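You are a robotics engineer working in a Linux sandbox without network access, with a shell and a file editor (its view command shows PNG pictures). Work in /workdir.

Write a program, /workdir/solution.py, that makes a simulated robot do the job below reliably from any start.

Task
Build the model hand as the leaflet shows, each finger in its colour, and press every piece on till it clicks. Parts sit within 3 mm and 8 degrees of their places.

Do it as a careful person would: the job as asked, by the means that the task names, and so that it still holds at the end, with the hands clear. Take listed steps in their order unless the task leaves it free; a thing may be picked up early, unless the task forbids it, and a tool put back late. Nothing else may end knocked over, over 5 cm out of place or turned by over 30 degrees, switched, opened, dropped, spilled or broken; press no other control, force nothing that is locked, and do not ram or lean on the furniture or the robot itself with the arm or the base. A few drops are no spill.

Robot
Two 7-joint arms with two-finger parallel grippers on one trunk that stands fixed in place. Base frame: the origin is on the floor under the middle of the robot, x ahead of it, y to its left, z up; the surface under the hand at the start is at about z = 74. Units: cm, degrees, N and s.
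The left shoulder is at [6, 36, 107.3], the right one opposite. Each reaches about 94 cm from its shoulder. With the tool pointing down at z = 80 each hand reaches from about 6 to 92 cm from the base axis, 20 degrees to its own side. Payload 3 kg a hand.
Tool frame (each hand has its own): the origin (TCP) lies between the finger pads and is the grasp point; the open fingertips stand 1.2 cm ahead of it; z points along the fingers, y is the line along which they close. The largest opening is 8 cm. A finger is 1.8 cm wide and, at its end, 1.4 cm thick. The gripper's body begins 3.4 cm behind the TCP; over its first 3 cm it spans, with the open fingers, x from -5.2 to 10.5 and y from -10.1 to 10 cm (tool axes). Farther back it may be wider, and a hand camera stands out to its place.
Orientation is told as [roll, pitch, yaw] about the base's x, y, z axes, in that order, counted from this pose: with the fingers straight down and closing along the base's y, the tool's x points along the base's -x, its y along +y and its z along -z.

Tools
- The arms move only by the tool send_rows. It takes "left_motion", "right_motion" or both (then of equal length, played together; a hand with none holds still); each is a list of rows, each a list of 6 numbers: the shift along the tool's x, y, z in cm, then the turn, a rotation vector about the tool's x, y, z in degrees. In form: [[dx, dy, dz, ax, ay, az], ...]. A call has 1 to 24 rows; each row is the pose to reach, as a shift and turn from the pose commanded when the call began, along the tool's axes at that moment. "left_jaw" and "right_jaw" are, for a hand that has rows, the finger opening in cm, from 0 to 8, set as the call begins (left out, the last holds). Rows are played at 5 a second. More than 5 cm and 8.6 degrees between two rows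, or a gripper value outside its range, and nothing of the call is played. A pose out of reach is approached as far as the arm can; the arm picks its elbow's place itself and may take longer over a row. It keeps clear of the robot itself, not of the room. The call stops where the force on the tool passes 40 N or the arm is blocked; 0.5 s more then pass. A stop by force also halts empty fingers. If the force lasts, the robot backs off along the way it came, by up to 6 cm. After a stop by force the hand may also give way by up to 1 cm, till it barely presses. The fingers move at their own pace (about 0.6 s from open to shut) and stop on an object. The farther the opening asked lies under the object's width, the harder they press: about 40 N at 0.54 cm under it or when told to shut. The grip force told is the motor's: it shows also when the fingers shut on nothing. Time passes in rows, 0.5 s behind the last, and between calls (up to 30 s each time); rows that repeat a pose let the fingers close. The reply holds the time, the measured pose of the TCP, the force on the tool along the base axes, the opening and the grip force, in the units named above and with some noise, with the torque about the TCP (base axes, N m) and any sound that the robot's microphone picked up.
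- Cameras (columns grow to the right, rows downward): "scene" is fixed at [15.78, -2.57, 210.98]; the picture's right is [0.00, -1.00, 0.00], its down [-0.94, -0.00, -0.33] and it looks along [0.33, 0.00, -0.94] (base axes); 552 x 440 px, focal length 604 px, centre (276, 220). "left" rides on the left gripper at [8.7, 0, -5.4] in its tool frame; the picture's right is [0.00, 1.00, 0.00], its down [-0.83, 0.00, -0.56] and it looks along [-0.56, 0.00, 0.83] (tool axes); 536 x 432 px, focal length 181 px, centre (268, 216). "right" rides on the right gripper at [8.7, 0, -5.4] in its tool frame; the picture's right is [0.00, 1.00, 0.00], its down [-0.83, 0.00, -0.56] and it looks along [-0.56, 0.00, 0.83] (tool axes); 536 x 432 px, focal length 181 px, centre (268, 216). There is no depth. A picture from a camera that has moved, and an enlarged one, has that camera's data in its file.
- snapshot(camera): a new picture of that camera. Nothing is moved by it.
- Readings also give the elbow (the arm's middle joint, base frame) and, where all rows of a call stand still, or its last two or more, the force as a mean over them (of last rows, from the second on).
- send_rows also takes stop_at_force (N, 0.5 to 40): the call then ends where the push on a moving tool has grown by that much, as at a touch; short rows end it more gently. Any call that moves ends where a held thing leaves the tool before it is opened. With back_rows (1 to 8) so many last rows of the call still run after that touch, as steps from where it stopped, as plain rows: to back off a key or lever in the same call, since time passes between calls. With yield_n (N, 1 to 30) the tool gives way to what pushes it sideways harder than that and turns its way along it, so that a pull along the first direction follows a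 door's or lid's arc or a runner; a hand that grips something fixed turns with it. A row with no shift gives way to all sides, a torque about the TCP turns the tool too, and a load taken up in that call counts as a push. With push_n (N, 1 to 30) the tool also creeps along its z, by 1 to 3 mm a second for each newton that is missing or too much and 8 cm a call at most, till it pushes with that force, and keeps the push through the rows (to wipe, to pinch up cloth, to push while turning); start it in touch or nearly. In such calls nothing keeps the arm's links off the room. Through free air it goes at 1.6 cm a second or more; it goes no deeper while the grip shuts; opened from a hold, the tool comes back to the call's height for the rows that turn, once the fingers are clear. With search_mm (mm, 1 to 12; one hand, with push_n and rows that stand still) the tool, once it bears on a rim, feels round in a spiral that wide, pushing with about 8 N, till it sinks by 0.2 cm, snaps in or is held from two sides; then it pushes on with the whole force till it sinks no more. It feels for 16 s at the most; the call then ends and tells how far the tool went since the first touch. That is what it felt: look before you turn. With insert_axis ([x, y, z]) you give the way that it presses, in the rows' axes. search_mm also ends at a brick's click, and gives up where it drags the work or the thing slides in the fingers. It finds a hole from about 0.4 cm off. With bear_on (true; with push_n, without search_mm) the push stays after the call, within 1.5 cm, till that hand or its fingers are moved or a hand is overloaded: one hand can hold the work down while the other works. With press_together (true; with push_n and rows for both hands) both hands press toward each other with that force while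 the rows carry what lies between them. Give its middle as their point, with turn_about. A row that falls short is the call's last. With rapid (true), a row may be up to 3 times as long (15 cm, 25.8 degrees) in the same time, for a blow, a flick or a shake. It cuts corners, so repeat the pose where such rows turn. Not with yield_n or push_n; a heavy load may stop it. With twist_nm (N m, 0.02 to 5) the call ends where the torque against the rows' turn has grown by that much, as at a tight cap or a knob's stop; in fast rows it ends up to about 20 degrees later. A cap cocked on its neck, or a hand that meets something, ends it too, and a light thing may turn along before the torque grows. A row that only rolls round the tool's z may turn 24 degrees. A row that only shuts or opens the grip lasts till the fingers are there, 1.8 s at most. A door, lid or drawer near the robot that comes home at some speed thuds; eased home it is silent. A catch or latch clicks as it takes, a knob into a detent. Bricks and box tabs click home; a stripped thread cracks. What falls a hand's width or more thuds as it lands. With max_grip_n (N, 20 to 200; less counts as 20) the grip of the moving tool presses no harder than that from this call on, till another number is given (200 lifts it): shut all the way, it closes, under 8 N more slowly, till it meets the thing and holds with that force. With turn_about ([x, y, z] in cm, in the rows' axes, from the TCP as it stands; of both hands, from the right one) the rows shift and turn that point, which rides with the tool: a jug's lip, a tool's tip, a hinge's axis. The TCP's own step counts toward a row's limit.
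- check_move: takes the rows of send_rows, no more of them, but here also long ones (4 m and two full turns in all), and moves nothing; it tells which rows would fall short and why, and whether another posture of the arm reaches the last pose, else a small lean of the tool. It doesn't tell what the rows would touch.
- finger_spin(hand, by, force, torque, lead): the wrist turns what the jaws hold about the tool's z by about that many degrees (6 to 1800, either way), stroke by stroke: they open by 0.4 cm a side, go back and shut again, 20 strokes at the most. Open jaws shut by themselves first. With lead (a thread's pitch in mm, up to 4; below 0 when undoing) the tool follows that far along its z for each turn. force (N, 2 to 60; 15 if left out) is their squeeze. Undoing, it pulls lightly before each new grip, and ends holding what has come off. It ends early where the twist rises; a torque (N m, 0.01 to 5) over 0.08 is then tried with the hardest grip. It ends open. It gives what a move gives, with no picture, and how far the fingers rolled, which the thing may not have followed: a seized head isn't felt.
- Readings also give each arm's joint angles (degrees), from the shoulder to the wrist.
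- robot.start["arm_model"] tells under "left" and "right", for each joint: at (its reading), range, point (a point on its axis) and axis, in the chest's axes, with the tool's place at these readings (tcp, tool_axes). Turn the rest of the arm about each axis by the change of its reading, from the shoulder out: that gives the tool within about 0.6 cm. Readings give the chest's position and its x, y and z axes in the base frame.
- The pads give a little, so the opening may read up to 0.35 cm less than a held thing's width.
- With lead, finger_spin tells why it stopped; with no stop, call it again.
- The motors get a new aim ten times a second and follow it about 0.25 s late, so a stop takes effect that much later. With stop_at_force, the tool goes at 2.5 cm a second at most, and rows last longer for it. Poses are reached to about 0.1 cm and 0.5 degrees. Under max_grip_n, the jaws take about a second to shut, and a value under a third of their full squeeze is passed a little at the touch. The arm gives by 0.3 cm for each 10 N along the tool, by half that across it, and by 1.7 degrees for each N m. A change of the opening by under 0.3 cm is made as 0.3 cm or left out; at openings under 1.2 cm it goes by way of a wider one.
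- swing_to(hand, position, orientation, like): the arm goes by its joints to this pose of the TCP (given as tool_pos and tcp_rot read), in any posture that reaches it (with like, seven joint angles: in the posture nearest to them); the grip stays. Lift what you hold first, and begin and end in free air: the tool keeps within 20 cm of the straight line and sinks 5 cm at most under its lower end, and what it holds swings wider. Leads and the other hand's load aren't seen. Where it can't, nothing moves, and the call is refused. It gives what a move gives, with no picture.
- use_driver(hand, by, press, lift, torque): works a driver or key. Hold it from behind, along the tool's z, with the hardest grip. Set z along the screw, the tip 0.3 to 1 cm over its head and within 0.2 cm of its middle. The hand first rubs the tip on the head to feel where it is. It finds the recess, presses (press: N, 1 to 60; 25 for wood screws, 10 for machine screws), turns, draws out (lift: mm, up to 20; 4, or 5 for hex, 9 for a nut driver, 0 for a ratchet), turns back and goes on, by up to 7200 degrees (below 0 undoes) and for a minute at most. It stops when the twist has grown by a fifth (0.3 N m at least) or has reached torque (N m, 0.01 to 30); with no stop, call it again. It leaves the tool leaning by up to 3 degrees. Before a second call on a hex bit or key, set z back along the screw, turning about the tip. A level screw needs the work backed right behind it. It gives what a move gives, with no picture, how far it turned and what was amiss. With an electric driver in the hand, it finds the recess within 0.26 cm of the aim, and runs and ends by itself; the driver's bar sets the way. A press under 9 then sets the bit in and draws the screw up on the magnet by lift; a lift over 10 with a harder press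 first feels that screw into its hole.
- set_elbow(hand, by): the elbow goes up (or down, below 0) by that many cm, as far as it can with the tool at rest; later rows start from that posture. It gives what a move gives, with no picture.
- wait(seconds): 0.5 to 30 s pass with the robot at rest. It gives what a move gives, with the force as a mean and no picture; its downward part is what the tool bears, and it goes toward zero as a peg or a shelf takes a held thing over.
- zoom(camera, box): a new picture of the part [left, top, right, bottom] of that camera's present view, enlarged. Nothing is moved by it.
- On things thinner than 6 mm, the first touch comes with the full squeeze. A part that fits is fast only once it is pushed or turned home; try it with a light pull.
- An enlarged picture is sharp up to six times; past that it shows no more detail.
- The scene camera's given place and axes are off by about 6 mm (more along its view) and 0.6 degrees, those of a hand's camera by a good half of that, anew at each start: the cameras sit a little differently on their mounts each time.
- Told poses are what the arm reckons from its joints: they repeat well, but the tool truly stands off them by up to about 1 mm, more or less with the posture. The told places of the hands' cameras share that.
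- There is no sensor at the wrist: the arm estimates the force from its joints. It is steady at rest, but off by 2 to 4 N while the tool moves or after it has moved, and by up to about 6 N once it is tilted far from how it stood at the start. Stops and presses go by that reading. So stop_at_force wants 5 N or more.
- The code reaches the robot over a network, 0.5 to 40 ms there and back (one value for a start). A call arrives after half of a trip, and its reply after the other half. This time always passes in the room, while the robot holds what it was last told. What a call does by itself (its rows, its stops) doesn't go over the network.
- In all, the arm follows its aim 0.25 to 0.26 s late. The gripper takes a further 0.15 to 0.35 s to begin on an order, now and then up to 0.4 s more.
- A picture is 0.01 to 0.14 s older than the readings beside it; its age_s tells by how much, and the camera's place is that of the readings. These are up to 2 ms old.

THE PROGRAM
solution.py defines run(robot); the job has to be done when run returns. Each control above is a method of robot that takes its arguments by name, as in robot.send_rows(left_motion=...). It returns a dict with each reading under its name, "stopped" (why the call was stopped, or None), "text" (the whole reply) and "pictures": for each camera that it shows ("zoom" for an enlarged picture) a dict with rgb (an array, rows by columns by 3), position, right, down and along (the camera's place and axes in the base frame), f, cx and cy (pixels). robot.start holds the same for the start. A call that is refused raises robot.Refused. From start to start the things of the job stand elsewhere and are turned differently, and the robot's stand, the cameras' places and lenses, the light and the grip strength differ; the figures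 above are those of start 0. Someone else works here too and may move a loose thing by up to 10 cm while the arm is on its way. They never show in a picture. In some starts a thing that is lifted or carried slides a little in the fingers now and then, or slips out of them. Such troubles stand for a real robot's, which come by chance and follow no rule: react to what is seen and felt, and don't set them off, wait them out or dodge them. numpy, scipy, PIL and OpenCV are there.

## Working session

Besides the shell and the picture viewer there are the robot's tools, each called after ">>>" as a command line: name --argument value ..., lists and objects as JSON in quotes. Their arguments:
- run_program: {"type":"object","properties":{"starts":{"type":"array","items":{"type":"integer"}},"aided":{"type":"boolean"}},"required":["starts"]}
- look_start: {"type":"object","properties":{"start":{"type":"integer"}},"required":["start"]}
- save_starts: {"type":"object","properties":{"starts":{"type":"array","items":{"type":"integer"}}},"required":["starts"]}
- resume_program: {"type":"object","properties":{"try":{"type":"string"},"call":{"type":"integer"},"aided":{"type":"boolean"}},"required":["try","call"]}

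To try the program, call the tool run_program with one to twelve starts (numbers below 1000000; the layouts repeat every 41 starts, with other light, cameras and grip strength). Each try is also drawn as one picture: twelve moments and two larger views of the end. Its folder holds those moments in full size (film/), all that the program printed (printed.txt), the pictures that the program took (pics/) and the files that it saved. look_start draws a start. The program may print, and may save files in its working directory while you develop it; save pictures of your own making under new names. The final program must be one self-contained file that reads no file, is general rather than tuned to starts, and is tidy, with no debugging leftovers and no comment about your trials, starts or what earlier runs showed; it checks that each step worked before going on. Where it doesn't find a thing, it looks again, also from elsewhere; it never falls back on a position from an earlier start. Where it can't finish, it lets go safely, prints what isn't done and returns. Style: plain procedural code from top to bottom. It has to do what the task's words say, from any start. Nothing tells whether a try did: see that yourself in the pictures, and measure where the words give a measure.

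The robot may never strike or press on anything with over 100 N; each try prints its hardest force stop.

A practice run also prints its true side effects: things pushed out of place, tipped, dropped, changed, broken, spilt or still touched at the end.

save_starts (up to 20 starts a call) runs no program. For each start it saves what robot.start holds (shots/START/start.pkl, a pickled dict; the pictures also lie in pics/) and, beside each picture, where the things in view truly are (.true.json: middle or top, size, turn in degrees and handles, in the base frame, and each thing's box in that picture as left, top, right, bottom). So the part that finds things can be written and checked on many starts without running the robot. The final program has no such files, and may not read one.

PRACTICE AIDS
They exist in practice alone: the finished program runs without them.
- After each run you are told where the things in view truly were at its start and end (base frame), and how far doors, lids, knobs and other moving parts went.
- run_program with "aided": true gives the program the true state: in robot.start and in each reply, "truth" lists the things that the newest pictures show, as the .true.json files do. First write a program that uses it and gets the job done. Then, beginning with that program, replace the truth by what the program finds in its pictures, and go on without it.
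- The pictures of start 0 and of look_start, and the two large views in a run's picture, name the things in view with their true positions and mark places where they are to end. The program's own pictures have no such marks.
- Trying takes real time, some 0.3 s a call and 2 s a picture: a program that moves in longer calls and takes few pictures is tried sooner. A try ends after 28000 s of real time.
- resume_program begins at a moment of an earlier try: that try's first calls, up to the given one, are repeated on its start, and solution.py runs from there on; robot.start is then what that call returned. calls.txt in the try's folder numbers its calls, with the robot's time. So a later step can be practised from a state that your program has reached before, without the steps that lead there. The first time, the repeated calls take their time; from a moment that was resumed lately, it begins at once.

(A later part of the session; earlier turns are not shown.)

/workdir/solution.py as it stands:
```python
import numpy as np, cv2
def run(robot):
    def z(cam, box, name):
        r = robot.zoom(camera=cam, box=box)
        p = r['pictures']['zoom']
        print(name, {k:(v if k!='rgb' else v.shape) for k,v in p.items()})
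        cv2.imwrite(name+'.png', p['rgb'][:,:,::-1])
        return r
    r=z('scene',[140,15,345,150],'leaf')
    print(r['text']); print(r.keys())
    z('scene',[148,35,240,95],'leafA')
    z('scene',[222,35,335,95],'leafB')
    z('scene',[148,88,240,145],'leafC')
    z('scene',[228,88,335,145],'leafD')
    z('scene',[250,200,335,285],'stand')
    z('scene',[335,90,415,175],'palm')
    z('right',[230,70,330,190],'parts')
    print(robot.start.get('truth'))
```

>>> run_program --starts '[0]' --aided true

```text
start 0: the program ran to its end; ended at 0 s after 8 calls; force stops 0; side effects: none; picture: runs/005_start0/film.png
truly, at the start (base frame, cm): wrist stand middle [55.3, -4.6, 77.8], turned -148.0 degrees; printed palm middle [88.6, -25.2, 75.2], turned 135.0 degrees; red knuckle joint middle [62.1, 34.4, 75.0], turned 57.0 degrees; red finger tip middle [73.3, -7.9, 74.9], turned 170.0 degrees; orange knuckle joint middle [76.1, 7.8, 74.9], turned -56.0 degrees; orange finger joint middle [68.4, -2.7, 74.9], turned 2.0 degrees; orange finger tip middle [73.0, 16.3, 74.8], turned -172.0 degrees; yellow knuckle joint middle [60.5, -17.9, 74.9], turned 86.0 degrees; yellow finger joint middle [78.0, 14.1, 74.9], turned -46.0 degrees; yellow finger tip middle [69.9, -15.9, 74.8], turned -98.0 degrees; green knuckle joint middle [50.5, -22.6, 74.9], turned -157.0 degrees; green finger joint middle [51.9, 24.9, 74.9], turned 142.0 degrees; green finger tip middle [70.6, 10.4, 74.8], turned -73.0 degrees; blue knuckle joint middle [75.8, -13.9, 74.9], turned 118.0 degrees; blue finger joint middle [55.8, -39.3, 74.8], turned 149.0 degrees; blue finger tip middle [68.0, 5.3, 74.7], turned -64.0 degrees
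truly, at the end (base frame, cm): wrist stand middle [55.3, -4.6, 77.8], turned -148.0 degrees; printed palm middle [88.6, -25.2, 75.2], turned 135.0 degrees; red knuckle joint middle [62.1, 34.4, 75.0], turned 57.0 degrees; red finger tip middle [73.3, -7.9, 74.9], turned 170.0 degrees; orange knuckle joint middle [76.1, 7.8, 74.9], turned -56.0 degrees; orange finger joint middle [68.4, -2.7, 74.9], turned 2.0 degrees; orange finger tip middle [73.0, 16.3, 74.8], turned -172.0 degrees; yellow knuckle joint middle [60.5, -17.9, 74.9], turned 86.0 degrees; yellow finger joint middle [78.0, 14.1, 74.9], turned -46.0 degrees; yellow finger tip middle [69.9, -15.9, 74.8], turned -98.0 degrees; green knuckle joint middle [50.5, -22.6, 74.9], turned -157.0 degrees; green finger joint middle [51.9, 24.9, 74.9], turned 142.0 degrees; green finger tip middle [70.6, 10.4, 74.8], turned -73.0 degrees; blue knuckle joint middle [75.8, -13.9, 74.9], turned 118.0 degrees; blue finger joint middle [55.8, -39.3, 74.8], turned 149.0 degrees; blue finger tip middle [68.0, 5.3, 74.7], turned -64.0 degrees
 {'position': array([ 49.06, -23.75, 104.65]), 'right': array([1.0e-04, 1.0e+00, 1.4e-03]), 'down': array([ 0.8268, -0.0009,  0.5625]), 'along': array([ 0.5625,  0.0012, -0.8268]), 'f': 653.1, 'cx': 224.8, 'cy': 525.6, 'age_s': 0.025, 'rgb': (432, 536, 3)}
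[{'name': 'wrist stand', 'centre': [55.3, -4.6, 77.8], 'size': [14.0, 10.0, 7.6], 'yaw': -148.0, 'tilt': 0, 'foot_top_z': [74.0, 81.6]}, {'name': 'printed palm', 'centre': [88.6, -25.2, 75.2], 'size': [12.6, 2.4, 9.5], 'yaw': 135.0, 'tilt': 90, 'foot_top_z': [74.0, 76.4]}, {'name': 'red knuckle joint', 'centre': [62.1, 34.4, 75.0], 'size': [2.2, 2.1, 3.9], 'yaw': 57.0, 'tilt': 89, 'foot_top_z': [74.0, 76.1]}, {'name': 'red finger tip', 'centre': [73.3, -7.9, 74.9], 'size': [2.0, 1.9, 3.0], 'yaw': 170.0, 'tilt': 92, 'foot_top_z': [73.6, 76.3]}, {'name': 'orange knuckle joint', 'centre': [76.1, 7.8, 74.9], 'size': [2.0, 1.9, 4.5], 'yaw': -56.0, 'tilt': 90, 'foot_top_z': [74.0, 75.9]}, {'name': 'orange finger joint', 'centre': [68.4, -2.7, 74.9], 'size': [1.8, 1.8, 3.2], 'yaw': 2.0, 'tilt': 89, 'foot_top_z': [74.0, 75.8]}, {'name': 'orange finger tip', 'centre': [73.0, 16.3, 74.8], 'size': [1.7, 1.6, 2.4], 'yaw': -172.0, 'tilt': 92, 'foot_top_z': [73.9, 75.6]}, {'name': 'yellow knuckle joint', 'centre': [60.5, -17.9, 74.9], 'size': [2.0, 1.9, 4.9], 'yaw': 86.0, 'tilt': 90, 'foot_top_z': [74.0, 75.9]}, {'name': 'yellow finger joint', 'centre': [78.0, 14.1, 74.9], 'size': [1.8, 1.8, 3.5], 'yaw': -46.0, 'tilt': 89, 'foot_top_z': [74.0, 75.8]}, {'name': 'yellow finger tip', 'centre': [69.9, -15.9, 74.8], 'size': [1.7, 1.6, 2.5], 'yaw': -98.0, 'tilt': 92, 'foot_top_z': [73.9, 75.6]}, {'name': 'green knuckle joint', 'centre': [50.5, -22.6, 74.9], 'size': [2.0, 1.9, 4.6], 'yaw': -157.0, 'tilt': 90, 'foot_top_z': [74.0, 75.9]}, {'name': 'green finger joint', 'centre': [51.9, 24.9, 74.9], 'size': [1.8, 1.8, 3.3], 'yaw': 142.0, 'tilt': 89, 'foot_top_z': [74.0, 75.8]}, {'name': 'green finger tip', 'centre': [70.6, 10.4, 74.8], 'size': [1.7, 1.6, 2.4], 'yaw': -73.0, 'tilt': 92, 'foot_top_z':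 [73.9, 75.6]}, {'name': 'blue knuckle joint', 'centre': [75.8, -13.9, 74.9], 'size': [1.9, 1.8, 3.9], 'yaw': 118.0, 'tilt': 89, 'foot_top_z': [74.0, 75.8]}, {'name': 'blue finger joint', 'centre': [55.8, -39.3, 74.8], 'size': [1.7, 1.7, 2.9], 'yaw': 149.0, 'tilt': 89, 'foot_top_z': [74.0, 75.7]}, {'name': 'blue finger tip', 'centre': [68.0, 5.3, 74.7], 'size': [1.6, 1.5, 2.2], 'yaw': -64.0, 'tilt': 93, 'foot_top_z': [73.9, 75.5]}]
```

```bash
cd /workdir; ls -R runs/005_start0; cat runs/005_start0/printed.txt | cut -c1-400 | head -20; cat runs/005_start0/calls.txt; cd runs/005_start0; python3 -c "
import cv2,numpy as np,glob
f=lambda n:cv2.resize(cv2.imread(glob.glob('**/'+n+'.png',recursive=True)[0]),None,fx=1.5,fy=1.5,interpolation=cv2.INTER_CUBIC)
cv2.imwrite('/workdir/tmp/a.png',np.vstack([np.hstack([f('leafA'),f('leafB')]),np.hstack([f('leafC'),f('leafD')])]))
"
```

```text
runs/005_start0:
calls.txt
film
film.png
leaf.png
leafA.png
leafB.png
leafC.png
leafD.png
palm.png
parts.png
pics
printed.txt
solution.py
stand.png

runs/005_start0/film:
00_0s.png
01_0s.png
02_0s.png
03_0s.png
04_0s.png
05_0s.png
06_0s.png
07_0s.png
08_0s.png
09_0s.png
10_0s.png
11_0s.png

runs/005_start0/pics:
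000_left.json
000_left.png
000_right.json
000_right.png
000_scene.json
000_scene.png
001_zoom.json
001_zoom.png
002_zoom.json
002_zoom.png
003_zoom.json
003_zoom.png
004_zoom.json
004_zoom.png
005_zoom.json
005_zoom.png
006_zoom.json
006_zoom.png
007_zoom.json
007_zoom.png
008_zoom.json
008_zoom.png
leaf {'position': array([ 15.78,  -2.57, 210.98]), 'right': array([ 0.0039, -1.    ,  0.    ]), 'down': array([-0.9446, -0.0037, -0.3282]), 'along': array([ 0.3282,  0.0013, -0.9446]), 'f': 1627.6, 'cx': 366.2, 'cy': 590.2, 'age_s': 0.021, 'rgb': (440, 552, 3)}
2.69 times; it has an f, cx and cy of its own
dict_keys(['stopped', 'text', '2.69 times; it has an f, cx and cy of its own', 'truth', 'pictures'])
leafA {'position': array([ 15.78,  -2.57, 210.98]), 'right': array([ 0.0039, -1.    ,  0.    ]), 'down': array([-0.9446, -0.0037, -0.3282]), 'along': array([ 0.3282,  0.0013, -0.9446]), 'f': 3626.7, 'cx': 768.0, 'cy': 1150.0, 'age_s': 0.037, 'rgb': (440, 552, 3)}
leafB {'position': array([ 15.78,  -2.57, 210.98]), 'right': array([ 0.0039, -1.    ,  0.    ]), 'down': array([-0.9446, -0.0037, -0.3282]), 'along': array([ 0.3282,  0.0013, -0.9446]), 'f': 2952.7, 'cx': 263.8, 'cy': 977.2, 'age_s': 0.031, 'rgb': (440, 552, 3)}
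leafC {'position': array([ 15.78,  -2.57, 210.98]), 'right': array([ 0.0039, -1.    ,  0.    ]), 'down': array([-0.9446, -0.0037, -0.3282]), 'along': array([ 0.3282,  0.0013, -0.9446]), 'f': 3626.7, 'cx': 768.0, 'cy': 841.0, 'age_s': 0.047, 'rgb': (440, 552, 3)}
leafD {'position': array([ 15.78,  -2.57, 210.98]), 'right': array([ 0.0039, -1.    ,  0.    ]), 'down': array([-0.9446, -0.0037, -0.3282]), 'along': array([ 0.3282,  0.0013, -0.9446]), 'f': 3118.3, 'cx': 247.6, 'cy': 753.9, 'age_s': 0.03, 'rgb': (440, 552, 3)}
stand {'position': array([ 15.78,  -2.57, 210.98]), 'right': array([ 0.0039, -1.    ,  0.    ]), 'down': array([-0.9446, -0.0037, -0.3282]), 'along': array([ 0.3282,  0.0013, -0.9446]), 'f': 3128.9, 'cx': 190.6, 'cy': 103.5, 'age_s': 0.047, 'rgb': (440, 552, 3)}
palm {'position': array([ 15.78,  -2.57, 210.98]), 'right': array([ 0.0039, -1.    ,  0.    ]), 'down': array([-0.9446, -0.0037, -0.3282]), 'along': array([ 0.3282,  0.0013, -0.9446]), 'f': 3128.9, 'cx': -236.5, 'cy': 672.9, 'age_s': 0.02, 'rgb': (440, 552, 3)}
parts {'position': array([ 49.06, -23.75, 104.65]), 'right': array([1.0e-04, 1.0e+00, 1.4e-03]), 'down': array([ 0.8268, -0.0009,  0.5625]), 'along': array([ 0.5625,  0.0012, -0.8268]), 'f': 653.1, 'cx': 224.8, 'cy': 525.6, 'age_s': 0.025, 'rgb': (432, 536, 3)}
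[{'name': 'wrist stand', 'centre': [55.3, -4.6, 77.8], 'size': [14.0, 10.0, 7.6], 'yaw': -148.0, 'tilt': 0, 'foot_top_z': [74.0, 81.6]}, {'name': 'printed palm', 'centre': [88.6, -25.2, 75.2], 'size': [12.6, 2.4, 9.5], 'yaw': 135.0, 'tilt': 90, 'foot_top_z': [74.0, 76.4]}, {'name': 'red knuckle joint', 'centre': [62.1, 34.4, 75.0], 'size': [2.2, 2.1, 3.9], 'yaw': 57.0, 'tilt': 89, 'foot_top_z': [7
1 0.0 s zoom
2 0.1 s zoom
3 0.1 s zoom
4 0.2 s zoom
5 0.2 s zoom
6 0.3 s zoom
7 0.3 s zoom
8 0.4 s zoom
```

View /workdir/tmp/a.png

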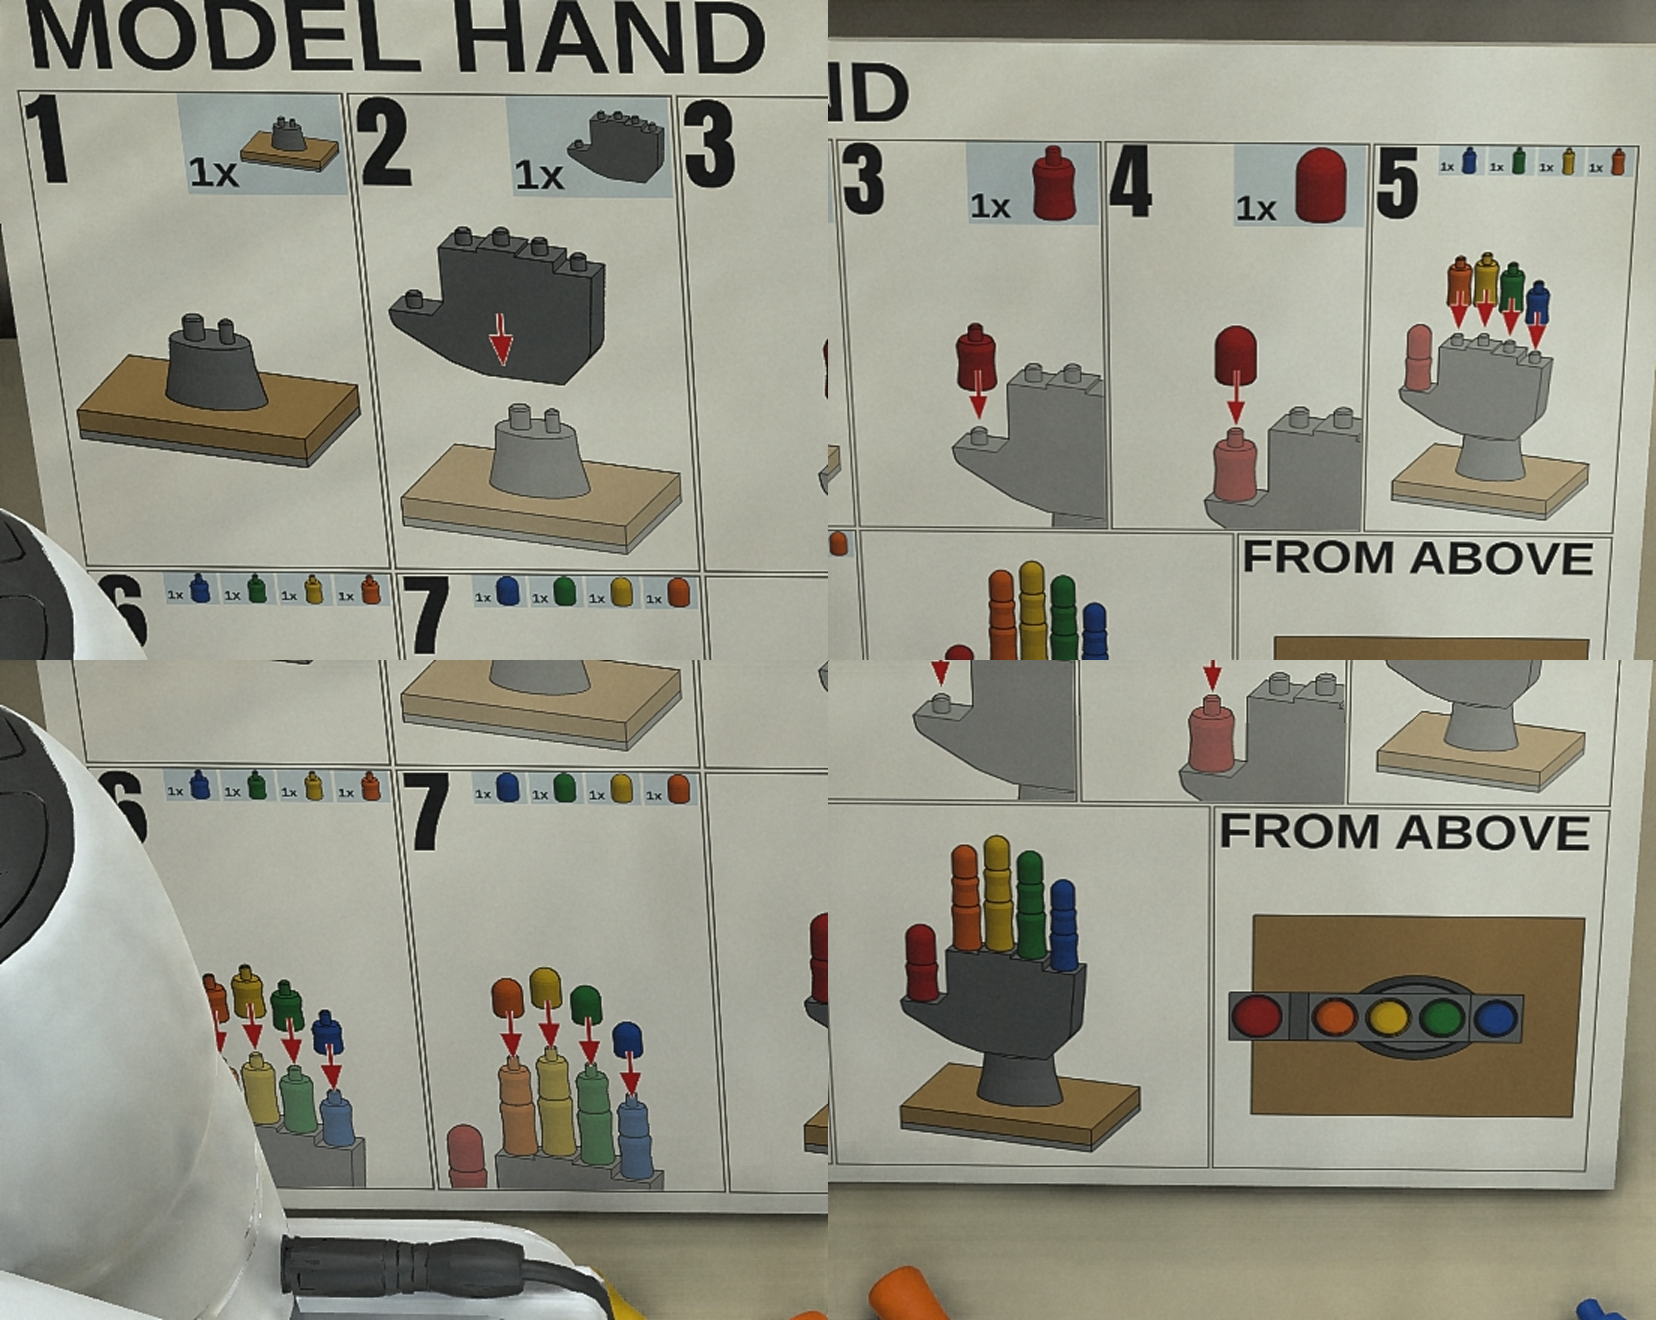

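```bash
cd /workdir/runs/005_start0; python3 -c "
import cv2,numpy as np,glob
f=lambda n:cv2.resize(cv2.imread(n+'.png'),(552,440),interpolation=cv2.INTER_CUBIC)
cv2.imwrite('/workdir/tmp/a.png',np.hstack([f('stand'),f('palm'),f('parts')]))
"
```

```text
(no output)
```

View /workdir/tmp/a.png

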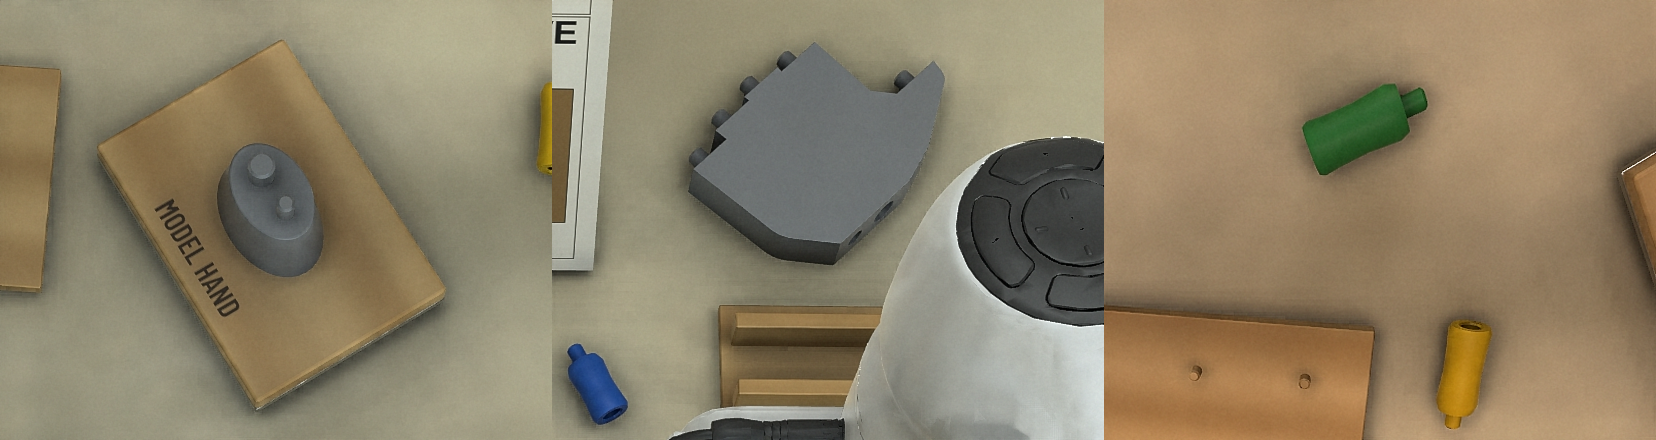

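View /workdir/runs/005_start0/film.png

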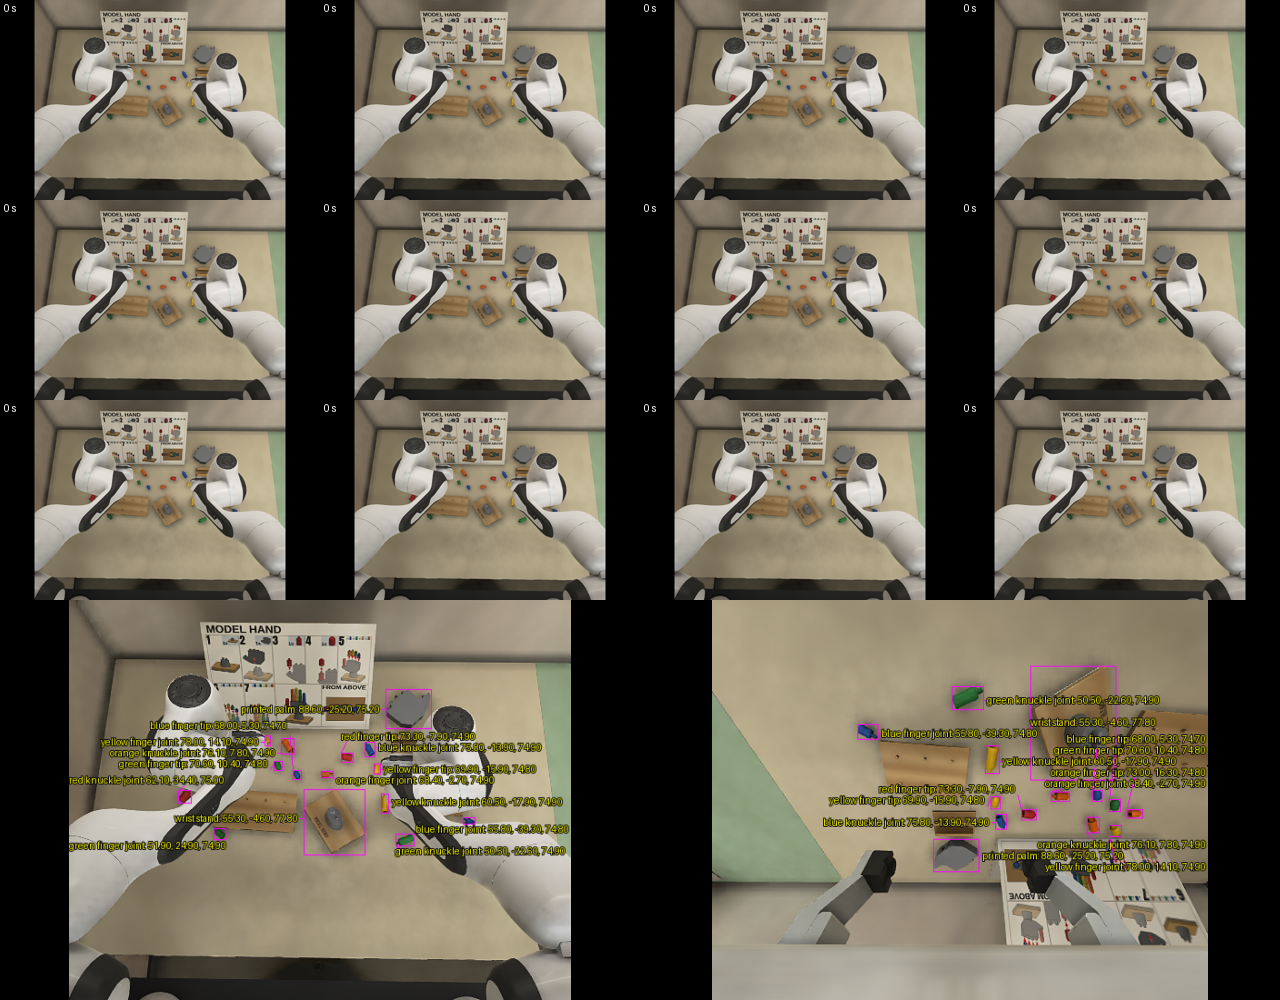

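```bash
cd /workdir; cat > tmp/base.py <<'E'
import numpy as np, cv2, time, pickle
from scipy.spatial.transform import Rotation as Rot
R0=np.diag([-1.,1,-1])
S={}
def rpy2R(r): return Rot.from_euler('xyz',r,degrees=True).as_matrix()@R0
def R2rpy(R): return Rot.from_matrix(R@R0).as_euler('xyz',degrees=True)
def note(r):
    for k,v in r.items():
        if k.startswith(('left_','right_')) or k=='time': S[k]=v
    return r
def pose(h): return np.array(S[h+'_tool_pos']),rpy2R(S[h+'_tcp_rot'])
def goto(robot,h,p,R,jaw=None,step=4.0,**kw):
    p0,Ra=pose(h); d=Ra.T@(np.array(p)-p0); w=Rot.from_matrix(Ra.T@R).as_rotvec(degrees=True)
    n=max(1,int(np.ceil(max(np.linalg.norm(d)/step,np.linalg.norm(w)/8))))
    if n>24:
        goto(robot,h,p0+Ra@d/2,Ra@Rot.from_rotvec(w/2,degrees=True).as_matrix(),jaw,step); return goto(robot,h,p,R,jaw,step,**kw)
    rows=[list(map(float,np.r_[d,w]*(i+1)/n)) for i in range(n)]
    a={h+'_motion':rows}
    if jaw is not None: a[h+'_jaw']=jaw
    t=time.time()
    r=note(robot.send_rows(**a,**kw))
    print('goto',h,np.round(p,2),'->',S[h+'_tool_pos'],S[h+'_tcp_rot'],r['stopped'],list(r.get('pictures',{})),round(time.time()-t,2))
    return r
def camR(cam_dir,cam_down):
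    # tool rotation for which the camera looks along cam_dir, picture's down near cam_down
    a=np.array(cam_dir,float);a/=np.linalg.norm(a);d=np.array(cam_down,float);d-=a*(a@d);d/=np.linalg.norm(d)
    C=np.c_[np.cross(d,a),d,a]
    T=np.array([[0,-.827,-.562],[1,0,0],[0,-.562,.827]])
    return Rot.from_matrix(C@T.T).as_matrix()
CAM=np.array([8.7,0,-5.4])
def proj(p,X):
    d=np.atleast_2d(X)-p['position']; z=d@p['along']
    return np.c_[p['cx']+p['f']*(d@p['right'])/z,p['cy']+p['f']*(d@p['down'])/z]
def save(p,name):
    cv2.imwrite(name+'.png',p['rgb'][:,:,::-1]); pickle.dump((p,dict(S)),open(name+'.pkl','wb'))
def zoom_at(robot,cam,X,half,name,pic=None):
    pic=pic or robot.snapshot(camera=cam)['pictures'][cam]
    u,v=proj(pic,X)[0]; H,W=pic['rgb'].shape[:2]
    hv=half*H/W
    box=[int(max(0,u-half)),int(max(0,v-hv)),int(min(W,u+half)),int(min(H,v+hv))]
    t=time.time()
    z=robot.zoom(camera=cam,box=box)['pictures']['zoom']; save(z,name); print(name,box,z['f'],z['cx'],z['cy'],time.time()-t); return z
E
cat tmp/base.py > solution.py; cat >> solution.py <<'E'
def run(robot):
    note(robot.start)
    # palm from straight above with the right camera
    R=camR([0,0,-1],[1,0.0,0]); print(R2rpy(R))
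    R=camR([0.0,0,-1],[-1,0.0,0]); print(R2rpy(R))
    r=goto(robot,'right',[60,-25,105],rpy2R([0,0,90]))
    print(r['text'])
    r=goto(robot,'right',[70,-25,105],rpy2R([0,0,175]))
    print(r['text'])
    c=np.array([88.6,-25.2,96.4]); R=camR([0,0,-1],[-1,0.08,0])
    print(robot.check_move(right_motion=[[0,0,5,0,0,0]])['text'])
    r=goto(robot,'right',c-R@CAM,R); print(r['text'])
    zoom_at(robot,'right',[88.6,-25.2,76.4],85,'palm_top')
    # gripper from the side
    goto(robot,'right',[55,-15,105],rpy2R([0,0,90]))
    goto(robot,'right',[55,-15,105],rpy2R([0,0,0]),jaw=2.0)
    c=np.array([52,25,112.]); R=camR([0,-1,0],[0,0,1]); print(R2rpy(R))
    R=camR([0,-1,0],[0,0,-1]); print(R2rpy(R))
    r=note(robot.swing_to(hand='left',position=list(c-R@CAM),orientation=list(R2rpy(R)))); print(r['text'])
    p=robot.snapshot(camera='left')['pictures']['left']; save(p,'side_full')
    zoom_at(robot,'left',[52,-15,113],70,'grip_side',p)
    goto(robot,'right',[52,-15,105],rpy2R([0,0,90]),jaw=2.0)
    zoom_at(robot,'left',[52,-15,113],70,'grip_front',p)
    zoom_at(robot,'left',[52,-15,107],30,'grip_front2',p)
    p=robot.snapshot(camera='right')['pictures']['right']; save(p,'own')
    zoom_at(robot,'right',pose('right')[0],80,'own_z',p)
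E
```

```text
(no output)
```

>>> run_program --starts '[0]' --aided true

```text
start 0: the program crashed; ended at 14 s after 9 calls; force stops 0; side effects: none; picture: runs/006_start0/film.png
truly, at the start (base frame, cm): wrist stand middle [55.3, -4.6, 77.8], turned -148.0 degrees; printed palm middle [88.6, -25.2, 75.2], turned 135.0 degrees; red knuckle joint middle [62.1, 34.4, 75.0], turned 57.0 degrees; red finger tip middle [73.3, -7.9, 74.9], turned 170.0 degrees; orange knuckle joint middle [76.1, 7.8, 74.9], turned -56.0 degrees; orange finger joint middle [68.4, -2.7, 74.9], turned 2.0 degrees; orange finger tip middle [73.0, 16.3, 74.8], turned -172.0 degrees; yellow knuckle joint middle [60.5, -17.9, 74.9], turned 86.0 degrees; yellow finger joint middle [78.0, 14.1, 74.9], turned -46.0 degrees; yellow finger tip middle [69.9, -15.9, 74.8], turned -98.0 degrees; green knuckle joint middle [50.5, -22.6, 74.9], turned -157.0 degrees; green finger joint middle [51.9, 24.9, 74.9], turned 142.0 degrees; green finger tip middle [70.6, 10.4, 74.8], turned -73.0 degrees; blue knuckle joint middle [75.8, -13.9, 74.9], turned 118.0 degrees; blue finger joint middle [55.8, -39.3, 74.8], turned 149.0 degrees; blue finger tip middle [68.0, 5.3, 74.7], turned -64.0 degrees
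truly, at the end (base frame, cm): wrist stand middle [55.3, -4.6, 77.8], turned -148.0 degrees; printed palm middle [88.6, -25.2, 75.2], turned 135.0 degrees; red knuckle joint middle [62.1, 34.4, 75.0], turned 57.0 degrees; red finger tip middle [73.3, -7.9, 74.9], turned 170.0 degrees; orange knuckle joint middle [76.1, 7.8, 74.9], turned -56.0 degrees; orange finger joint middle [68.4, -2.7, 74.9], turned 2.0 degrees; orange finger tip middle [73.0, 16.3, 74.8], turned -172.0 degrees; yellow knuckle joint middle [60.5, -17.9, 74.9], turned 86.0 degrees; yellow finger joint middle [78.0, 14.1, 74.9], turned -46.0 degrees; yellow finger tip middle [69.9, -15.9, 74.8], turned -98.0 degrees; green knuckle joint middle [50.5, -22.6, 74.9], turned -157.0 degrees; green finger joint middle [51.9, 24.9, 74.9], turned 142.0 degrees; green finger tip middle [70.6, 10.4, 74.8], turned -73.0 degrees; blue knuckle joint middle [75.8, -13.9, 74.9], turned 118.0 degrees; blue finger joint middle [55.8, -39.3, 74.8], turned 149.0 degrees; blue finger tip middle [68.0, 5.3, 74.7], turned -64.0 degrees
t_gripper_force: 0.1
left_joint angles: [11.7, 3.8, 5.3, 116.6, -0.5, 59.7, 17.1]
left_elbow: [15.88, 33.2, 138.28]
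right_tool_pos: [69.94, -24.92, 105.01]
right_tcp_rot: [0.1, 0.1, 174.9]
right_wrist_force: [-0.4, 0.5, -0.1]
right_ft_torque: [-0.11, 0.06, 0.04]
right_finger_gap: 8.0
right_gripper_force: 0.1
right_joint angles: [0.2, 18.7, 10.9, 97.0, -4.0, 64.6, -162.5]
right_elbow: [23.81, -34.4, 134.59]
right joints allow a turn about the tool's z of: [290.0, -50.0]
chest position: [0.03, 0.01, 107.29]
chest axes: [[1.0, 0.0, -0.0001], [0.0, 1.0, 0.0], [0.0001, 0.0, 1.0]]
every row is in reach
goto right [ 84.45 -24.87  87.04] -> [84.47, -24.88, 87.08] [0.0, 34.0, 175.1] None [] 1.47
time: 7.7
left_tool_pos: [59.98, 19.62, 105.3]
left_tcp_rot: [0.1, 0.0, -0.1]
left_wrist_force: [0.8, -1.0, 1.5]
left_ft_torque: [0.04, 0.24, 0.01]
left_finger_gap: 8.0
left_gripper_force: 0.0
left_joint angles: [11.7, 3.8, 5.3, 116.6, -0.5, 59.7, 17.1]
left_elbow: [15.88, 33.2, 138.28]
right_tool_pos: [84.47, -24.88, 87.08]
right_tcp_rot: [0.0, 34.0, 175.1]
right_wrist_force: [-0.6, 1.0, -1.6]
right_ft_torque: [0.13, -0.29, 0.23]
right_finger_gap: 8.0
right_gripper_force: 0.1
right_joint angles: [10.0, 47.3, -4.0, 89.7, -24.2, 10.7, -144.4]
right_elbow: [34.51, -31.5, 122.7]
right joints allow a turn about the tool's z of: [320.0, -80.0]
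chest position: [0.03, 0.01, 107.29]
chest axes: [[1.0, 0.0001, -0.0002], [-0.0001, 1.0, 0.0], [0.0002, 0.0, 1.0]]
palm_top [182, 146, 352, 283] 572.0 271.2 220.7 2.0805890560150146
goto right [ 55 -15 105] -> [54.82, -15.17, 104.83] [-0.4, -0.2, 90.1] None [] 2.49
goto right [ 55 -15 105] -> [55.07, -14.98, 105.02] [-0.3, -0.2, 0.1] None [] 2.47
[  0.         -55.80135639 -90.        ]
[180.          55.80135639 -90.        ]
Traceback (most recent call last):
  File "solution.py", line 61, in run
    r=note(robot.swing_to(hand='left',position=list(c-R@CAM),orientation=list(R2rpy(R)))); print(r['text'])
           ~~~~~~~~~~~~~~^^^^^^^^^^^^^^^^^^^^^^^^^^^^^^^^^^^^^^^^^^^^^^^^^^^^^^^^^^^^^^^
Refused: it found no way there; nothing moved
```

```bash
cd /workdir; cat tmp/base.py > solution.py; cat >> solution.py <<'E'
def run(robot):
    note(robot.start)
    goto(robot,'right',[55,-15,105],rpy2R([0,0,0]),jaw=2.0)
    c=np.array([53,22,110.]); R=camR([0,-1,0],[0,0,1]); print(R2rpy(R))
    r=note(robot.swing_to(hand='left',position=list(c-R@CAM),orientation=list(R2rpy(R)))); print(r['text'])
    p=robot.snapshot(camera='left')['pictures']['left']; save(p,'side_full')
    zoom_at(robot,'left',[52,-15,115],85,'grip_side',p)
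    goto(robot,'right',[52,-15,105],rpy2R([0,0,90]),jaw=2.0)
    zoom_at(robot,'left',[52,-15,115],85,'grip_front',p)
    zoom_at(robot,'left',[52,-15,107],45,'grip_front2',p)
    p=robot.snapshot(camera='right')['pictures']['right']; save(p,'own')
    zoom_at(robot,'right',pose('right')[0],80,'own_z',p)
E
```

```text
(no output)
```

>>> run_program --starts '[0]' --aided true

```text
start 0: the program ran to its end; ended at 8 s after 9 calls; force stops 0; side effects: none; picture: runs/007_start0/film.png
truly, at the start (base frame, cm): wrist stand middle [55.3, -4.6, 77.8], turned -148.0 degrees; printed palm middle [88.6, -25.2, 75.2], turned 135.0 degrees; red knuckle joint middle [62.1, 34.4, 75.0], turned 57.0 degrees; red finger tip middle [73.3, -7.9, 74.9], turned 170.0 degrees; orange knuckle joint middle [76.1, 7.8, 74.9], turned -56.0 degrees; orange finger joint middle [68.4, -2.7, 74.9], turned 2.0 degrees; orange finger tip middle [73.0, 16.3, 74.8], turned -172.0 degrees; yellow knuckle joint middle [60.5, -17.9, 74.9], turned 86.0 degrees; yellow finger joint middle [78.0, 14.1, 74.9], turned -46.0 degrees; yellow finger tip middle [69.9, -15.9, 74.8], turned -98.0 degrees; green knuckle joint middle [50.5, -22.6, 74.9], turned -157.0 degrees; green finger joint middle [51.9, 24.9, 74.9], turned 142.0 degrees; green finger tip middle [70.6, 10.4, 74.8], turned -73.0 degrees; blue knuckle joint middle [75.8, -13.9, 74.9], turned 118.0 degrees; blue finger joint middle [55.8, -39.3, 74.8], turned 149.0 degrees; blue finger tip middle [68.0, 5.3, 74.7], turned -64.0 degrees
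truly, at the end (base frame, cm): wrist stand middle [55.3, -4.6, 77.8], turned -148.0 degrees; printed palm middle [88.6, -25.2, 75.2], turned 135.0 degrees; red finger tip middle [73.3, -7.9, 74.9], turned 170.0 degrees; orange knuckle joint middle [76.1, 7.8, 74.9], turned -56.0 degrees; orange finger joint middle [68.4, -2.7, 74.9], turned 2.0 degrees; orange finger tip middle [73.0, 16.3, 74.8], turned -172.0 degrees; yellow knuckle joint middle [60.5, -17.9, 74.9], turned 86.0 degrees; yellow finger joint middle [78.0, 14.1, 74.9], turned -46.0 degrees; yellow finger tip middle [69.9, -15.9, 74.8], turned -98.0 degrees; green knuckle joint middle [50.5, -22.6, 74.9], turned -157.0 degrees; green finger joint middle [51.9, 24.9, 74.9], turned 142.0 degrees; green finger tip middle [70.6, 10.4, 74.8], turned -73.0 degrees; blue knuckle joint middle [75.8, -13.9, 74.9], turned 118.0 degrees; blue finger joint middle [55.8, -39.3, 74.8], turned 149.0 degrees; blue finger tip middle [68.0, 5.3, 74.7], turned -64.0 degrees; dowel board middle [63.0, -30.3, 74.8], turned -94.0 degrees
goto right [ 55 -15 105] -> [54.97, -14.99, 105.03] [-0.1, -0.2, 0.0] None [] 1.12
[  0.         -55.80135639 -90.        ]
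time: 4.8
left_tool_pos: [52.98, 12.66, 114.18]
left_tcp_rot: [-0.1, -55.9, -89.7]
left_wrist_force: [1.4, -1.8, -0.1]
left_ft_torque: [-0.21, 0.16, 0.04]
left_finger_gap: 8.0
left_gripper_force: 0.0
left_joint angles: [22.0, -11.4, -9.7, 130.8, 61.9, 63.4, -109.0]
left_elbow: [8.1, 36.61, 139.92]
right_tool_pos: [54.98, -15.02, 105.03]
right_tcp_rot: [0.1, -0.1, 0.0]
right_wrist_force: [1.2, 0.5, 0.0]
right_ft_torque: [-0.11, 0.3, -0.18]
right_finger_gap: 2.02
right_gripper_force: 0.0
right_joint angles: [13.2, -1.3, 10.0, 123.3, 0.3, 57.8, 23.0]
right_elbow: [12.91, -32.92, 139.09]
chest position: [0.01, 0.01, 107.29]
chest axes: [[1.0, 0.0, 0.0], [0.0, 1.0, 0.0], [0.0, 0.0, 1.0]]
grip_side [177, 171, 347, 308] 572.0 286.9 141.9 2.999817371368408
goto right [ 52 -15 105] -> [51.99, -14.93, 104.98] [0.2, 0.2, 90.1] None [] 2.17
grip_front [177, 171, 347, 308] 572.0 286.9 141.9 1.5041942596435547
grip_front2 [217, 164, 307, 237] 1073.5 303.5 307.7 2.894413471221924
own_z [185, 233, 345, 362] 607.5 278.0 -56.9 2.071683168411255
```

```bash
cd /workdir; cat > tmp/m.py <<'E'
import cv2,numpy as np,sys
# m.py out cols scale files...
out,cols,sc=sys.argv[1],int(sys.argv[2]),float(sys.argv[3])
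ims=[cv2.imread(f) for f in sys.argv[4:]]
W,H=int(536*sc),int(432*sc)
o=[]
for f,i in zip(sys.argv[4:],ims):
    i=cv2.resize(i,(W,H),interpolation=cv2.INTER_AREA if sc<1 else cv2.INTER_CUBIC); cv2.putText(i,f.split('/')[-1][:-4],(3,14),0,0.5,(255,0,255),1); o.append(i)
while len(o)%cols: o.append(o[0]*0)
cv2.imwrite(out,np.vstack([np.hstack(o[i:i+cols]) for i in range(0,len(o),cols)]))
E
R=runs/007_start0; python3 tmp/m.py tmp/a.png 3 1 $R/grip_side.png $R/grip_front.png $R/grip_front2.png $R/own.png $R/own_z.png runs/006_start0/palm_top.png
```

```text
(no output)
```

View /workdir/tmp/a.png

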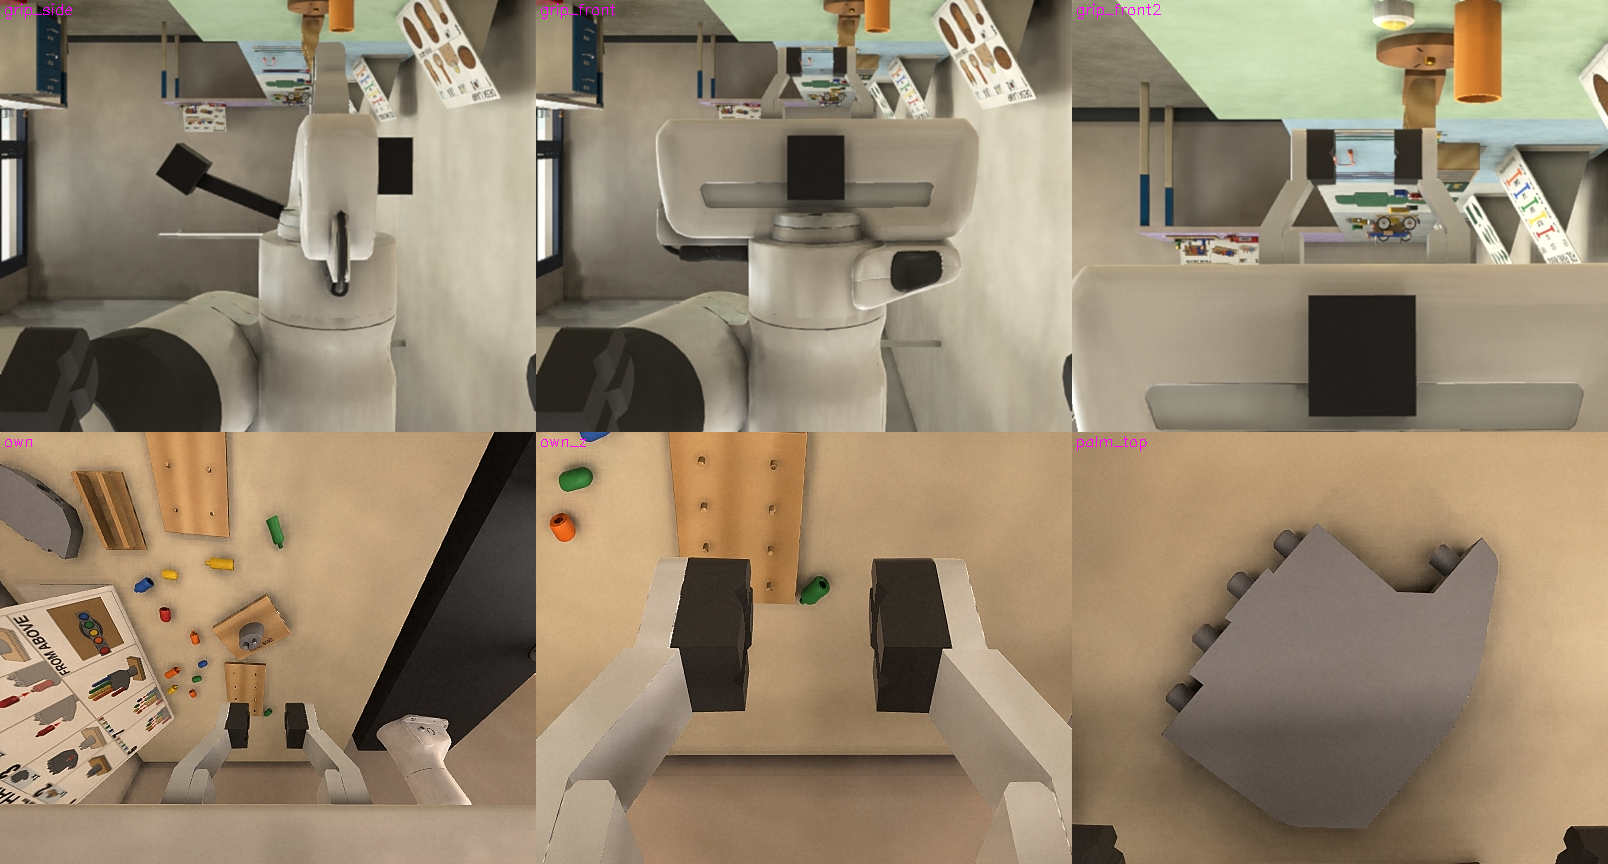

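```bash
cd /workdir; cat tmp/base.py > solution.py; cat >> solution.py <<'E'
def run(robot):
    note(robot.start)
    T={t['name']:t for t in robot.start['truth']}
    goto(robot,'left',[45,40,110],rpy2R([0,0,0]))
    c=np.array([55.3,-4.6,99.]); R=camR([0,0,-1],[1,0,0]); print(R2rpy(R))
    goto(robot,'right',c-R@CAM,R)
    zoom_at(robot,'right',[55.3,-4.6,78],85,'stand_top')
    # side view of the stand, along its short axis
    n=np.array([np.cos(np.radians(122)),np.sin(np.radians(122)),0])
    d=n*np.cos(np.radians(20))-np.array([0,0,np.sin(np.radians(20))])
    R=camR(d,[0,0,1]); c=np.array([55.3,-4.6,80])-d*26; print(R2rpy(R),c-R@CAM)
    goto(robot,'right',c-R@CAM+[0,0,8],R); goto(robot,'right',c-R@CAM,R)
    zoom_at(robot,'right',[55.3,-4.6,78],60,'stand_side')
    goto(robot,'right',c-R@CAM+[0,0,8],R)
    for name in ['yellow knuckle joint','yellow finger tip','blue knuckle joint','red finger tip','orange finger joint']:
        X=np.array(T[name]['centre']); R=camR([0,0,-1],[1,0,0]); c=X+[0,0,20]
        goto(robot,'right',c-R@CAM,R)
        zoom_at(robot,'right',X,45,name.replace(' ','_'))
    R=rpy2R([0,0,32])
    goto(robot,'right',[55.3,-4.6,92],R)
    r=goto(robot,'right',[55.3,-4.6,79.2],R,jaw=6)
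    r=note(robot.send_rows(right_motion=[[0]*6]*5,right_jaw=0)); print(r['text'])
    r=goto(robot,'right',[55.3,-4.6,84],R)
    r=note(robot.wait(seconds=1)); print(r['text'])
    r=goto(robot,'right',[42,-2,84],rpy2R([0,0,-58]))
    r=goto(robot,'right',[42,-2,79.0],rpy2R([0,0,-58]),stop_at_force=10); print(r['text'])
    r=note(robot.send_rows(right_motion=[[0]*6]*5,right_jaw=6))
    r=goto(robot,'right',[42,-2,100],rpy2R([0,0,-58]))
E
```

```text
(no output)
```

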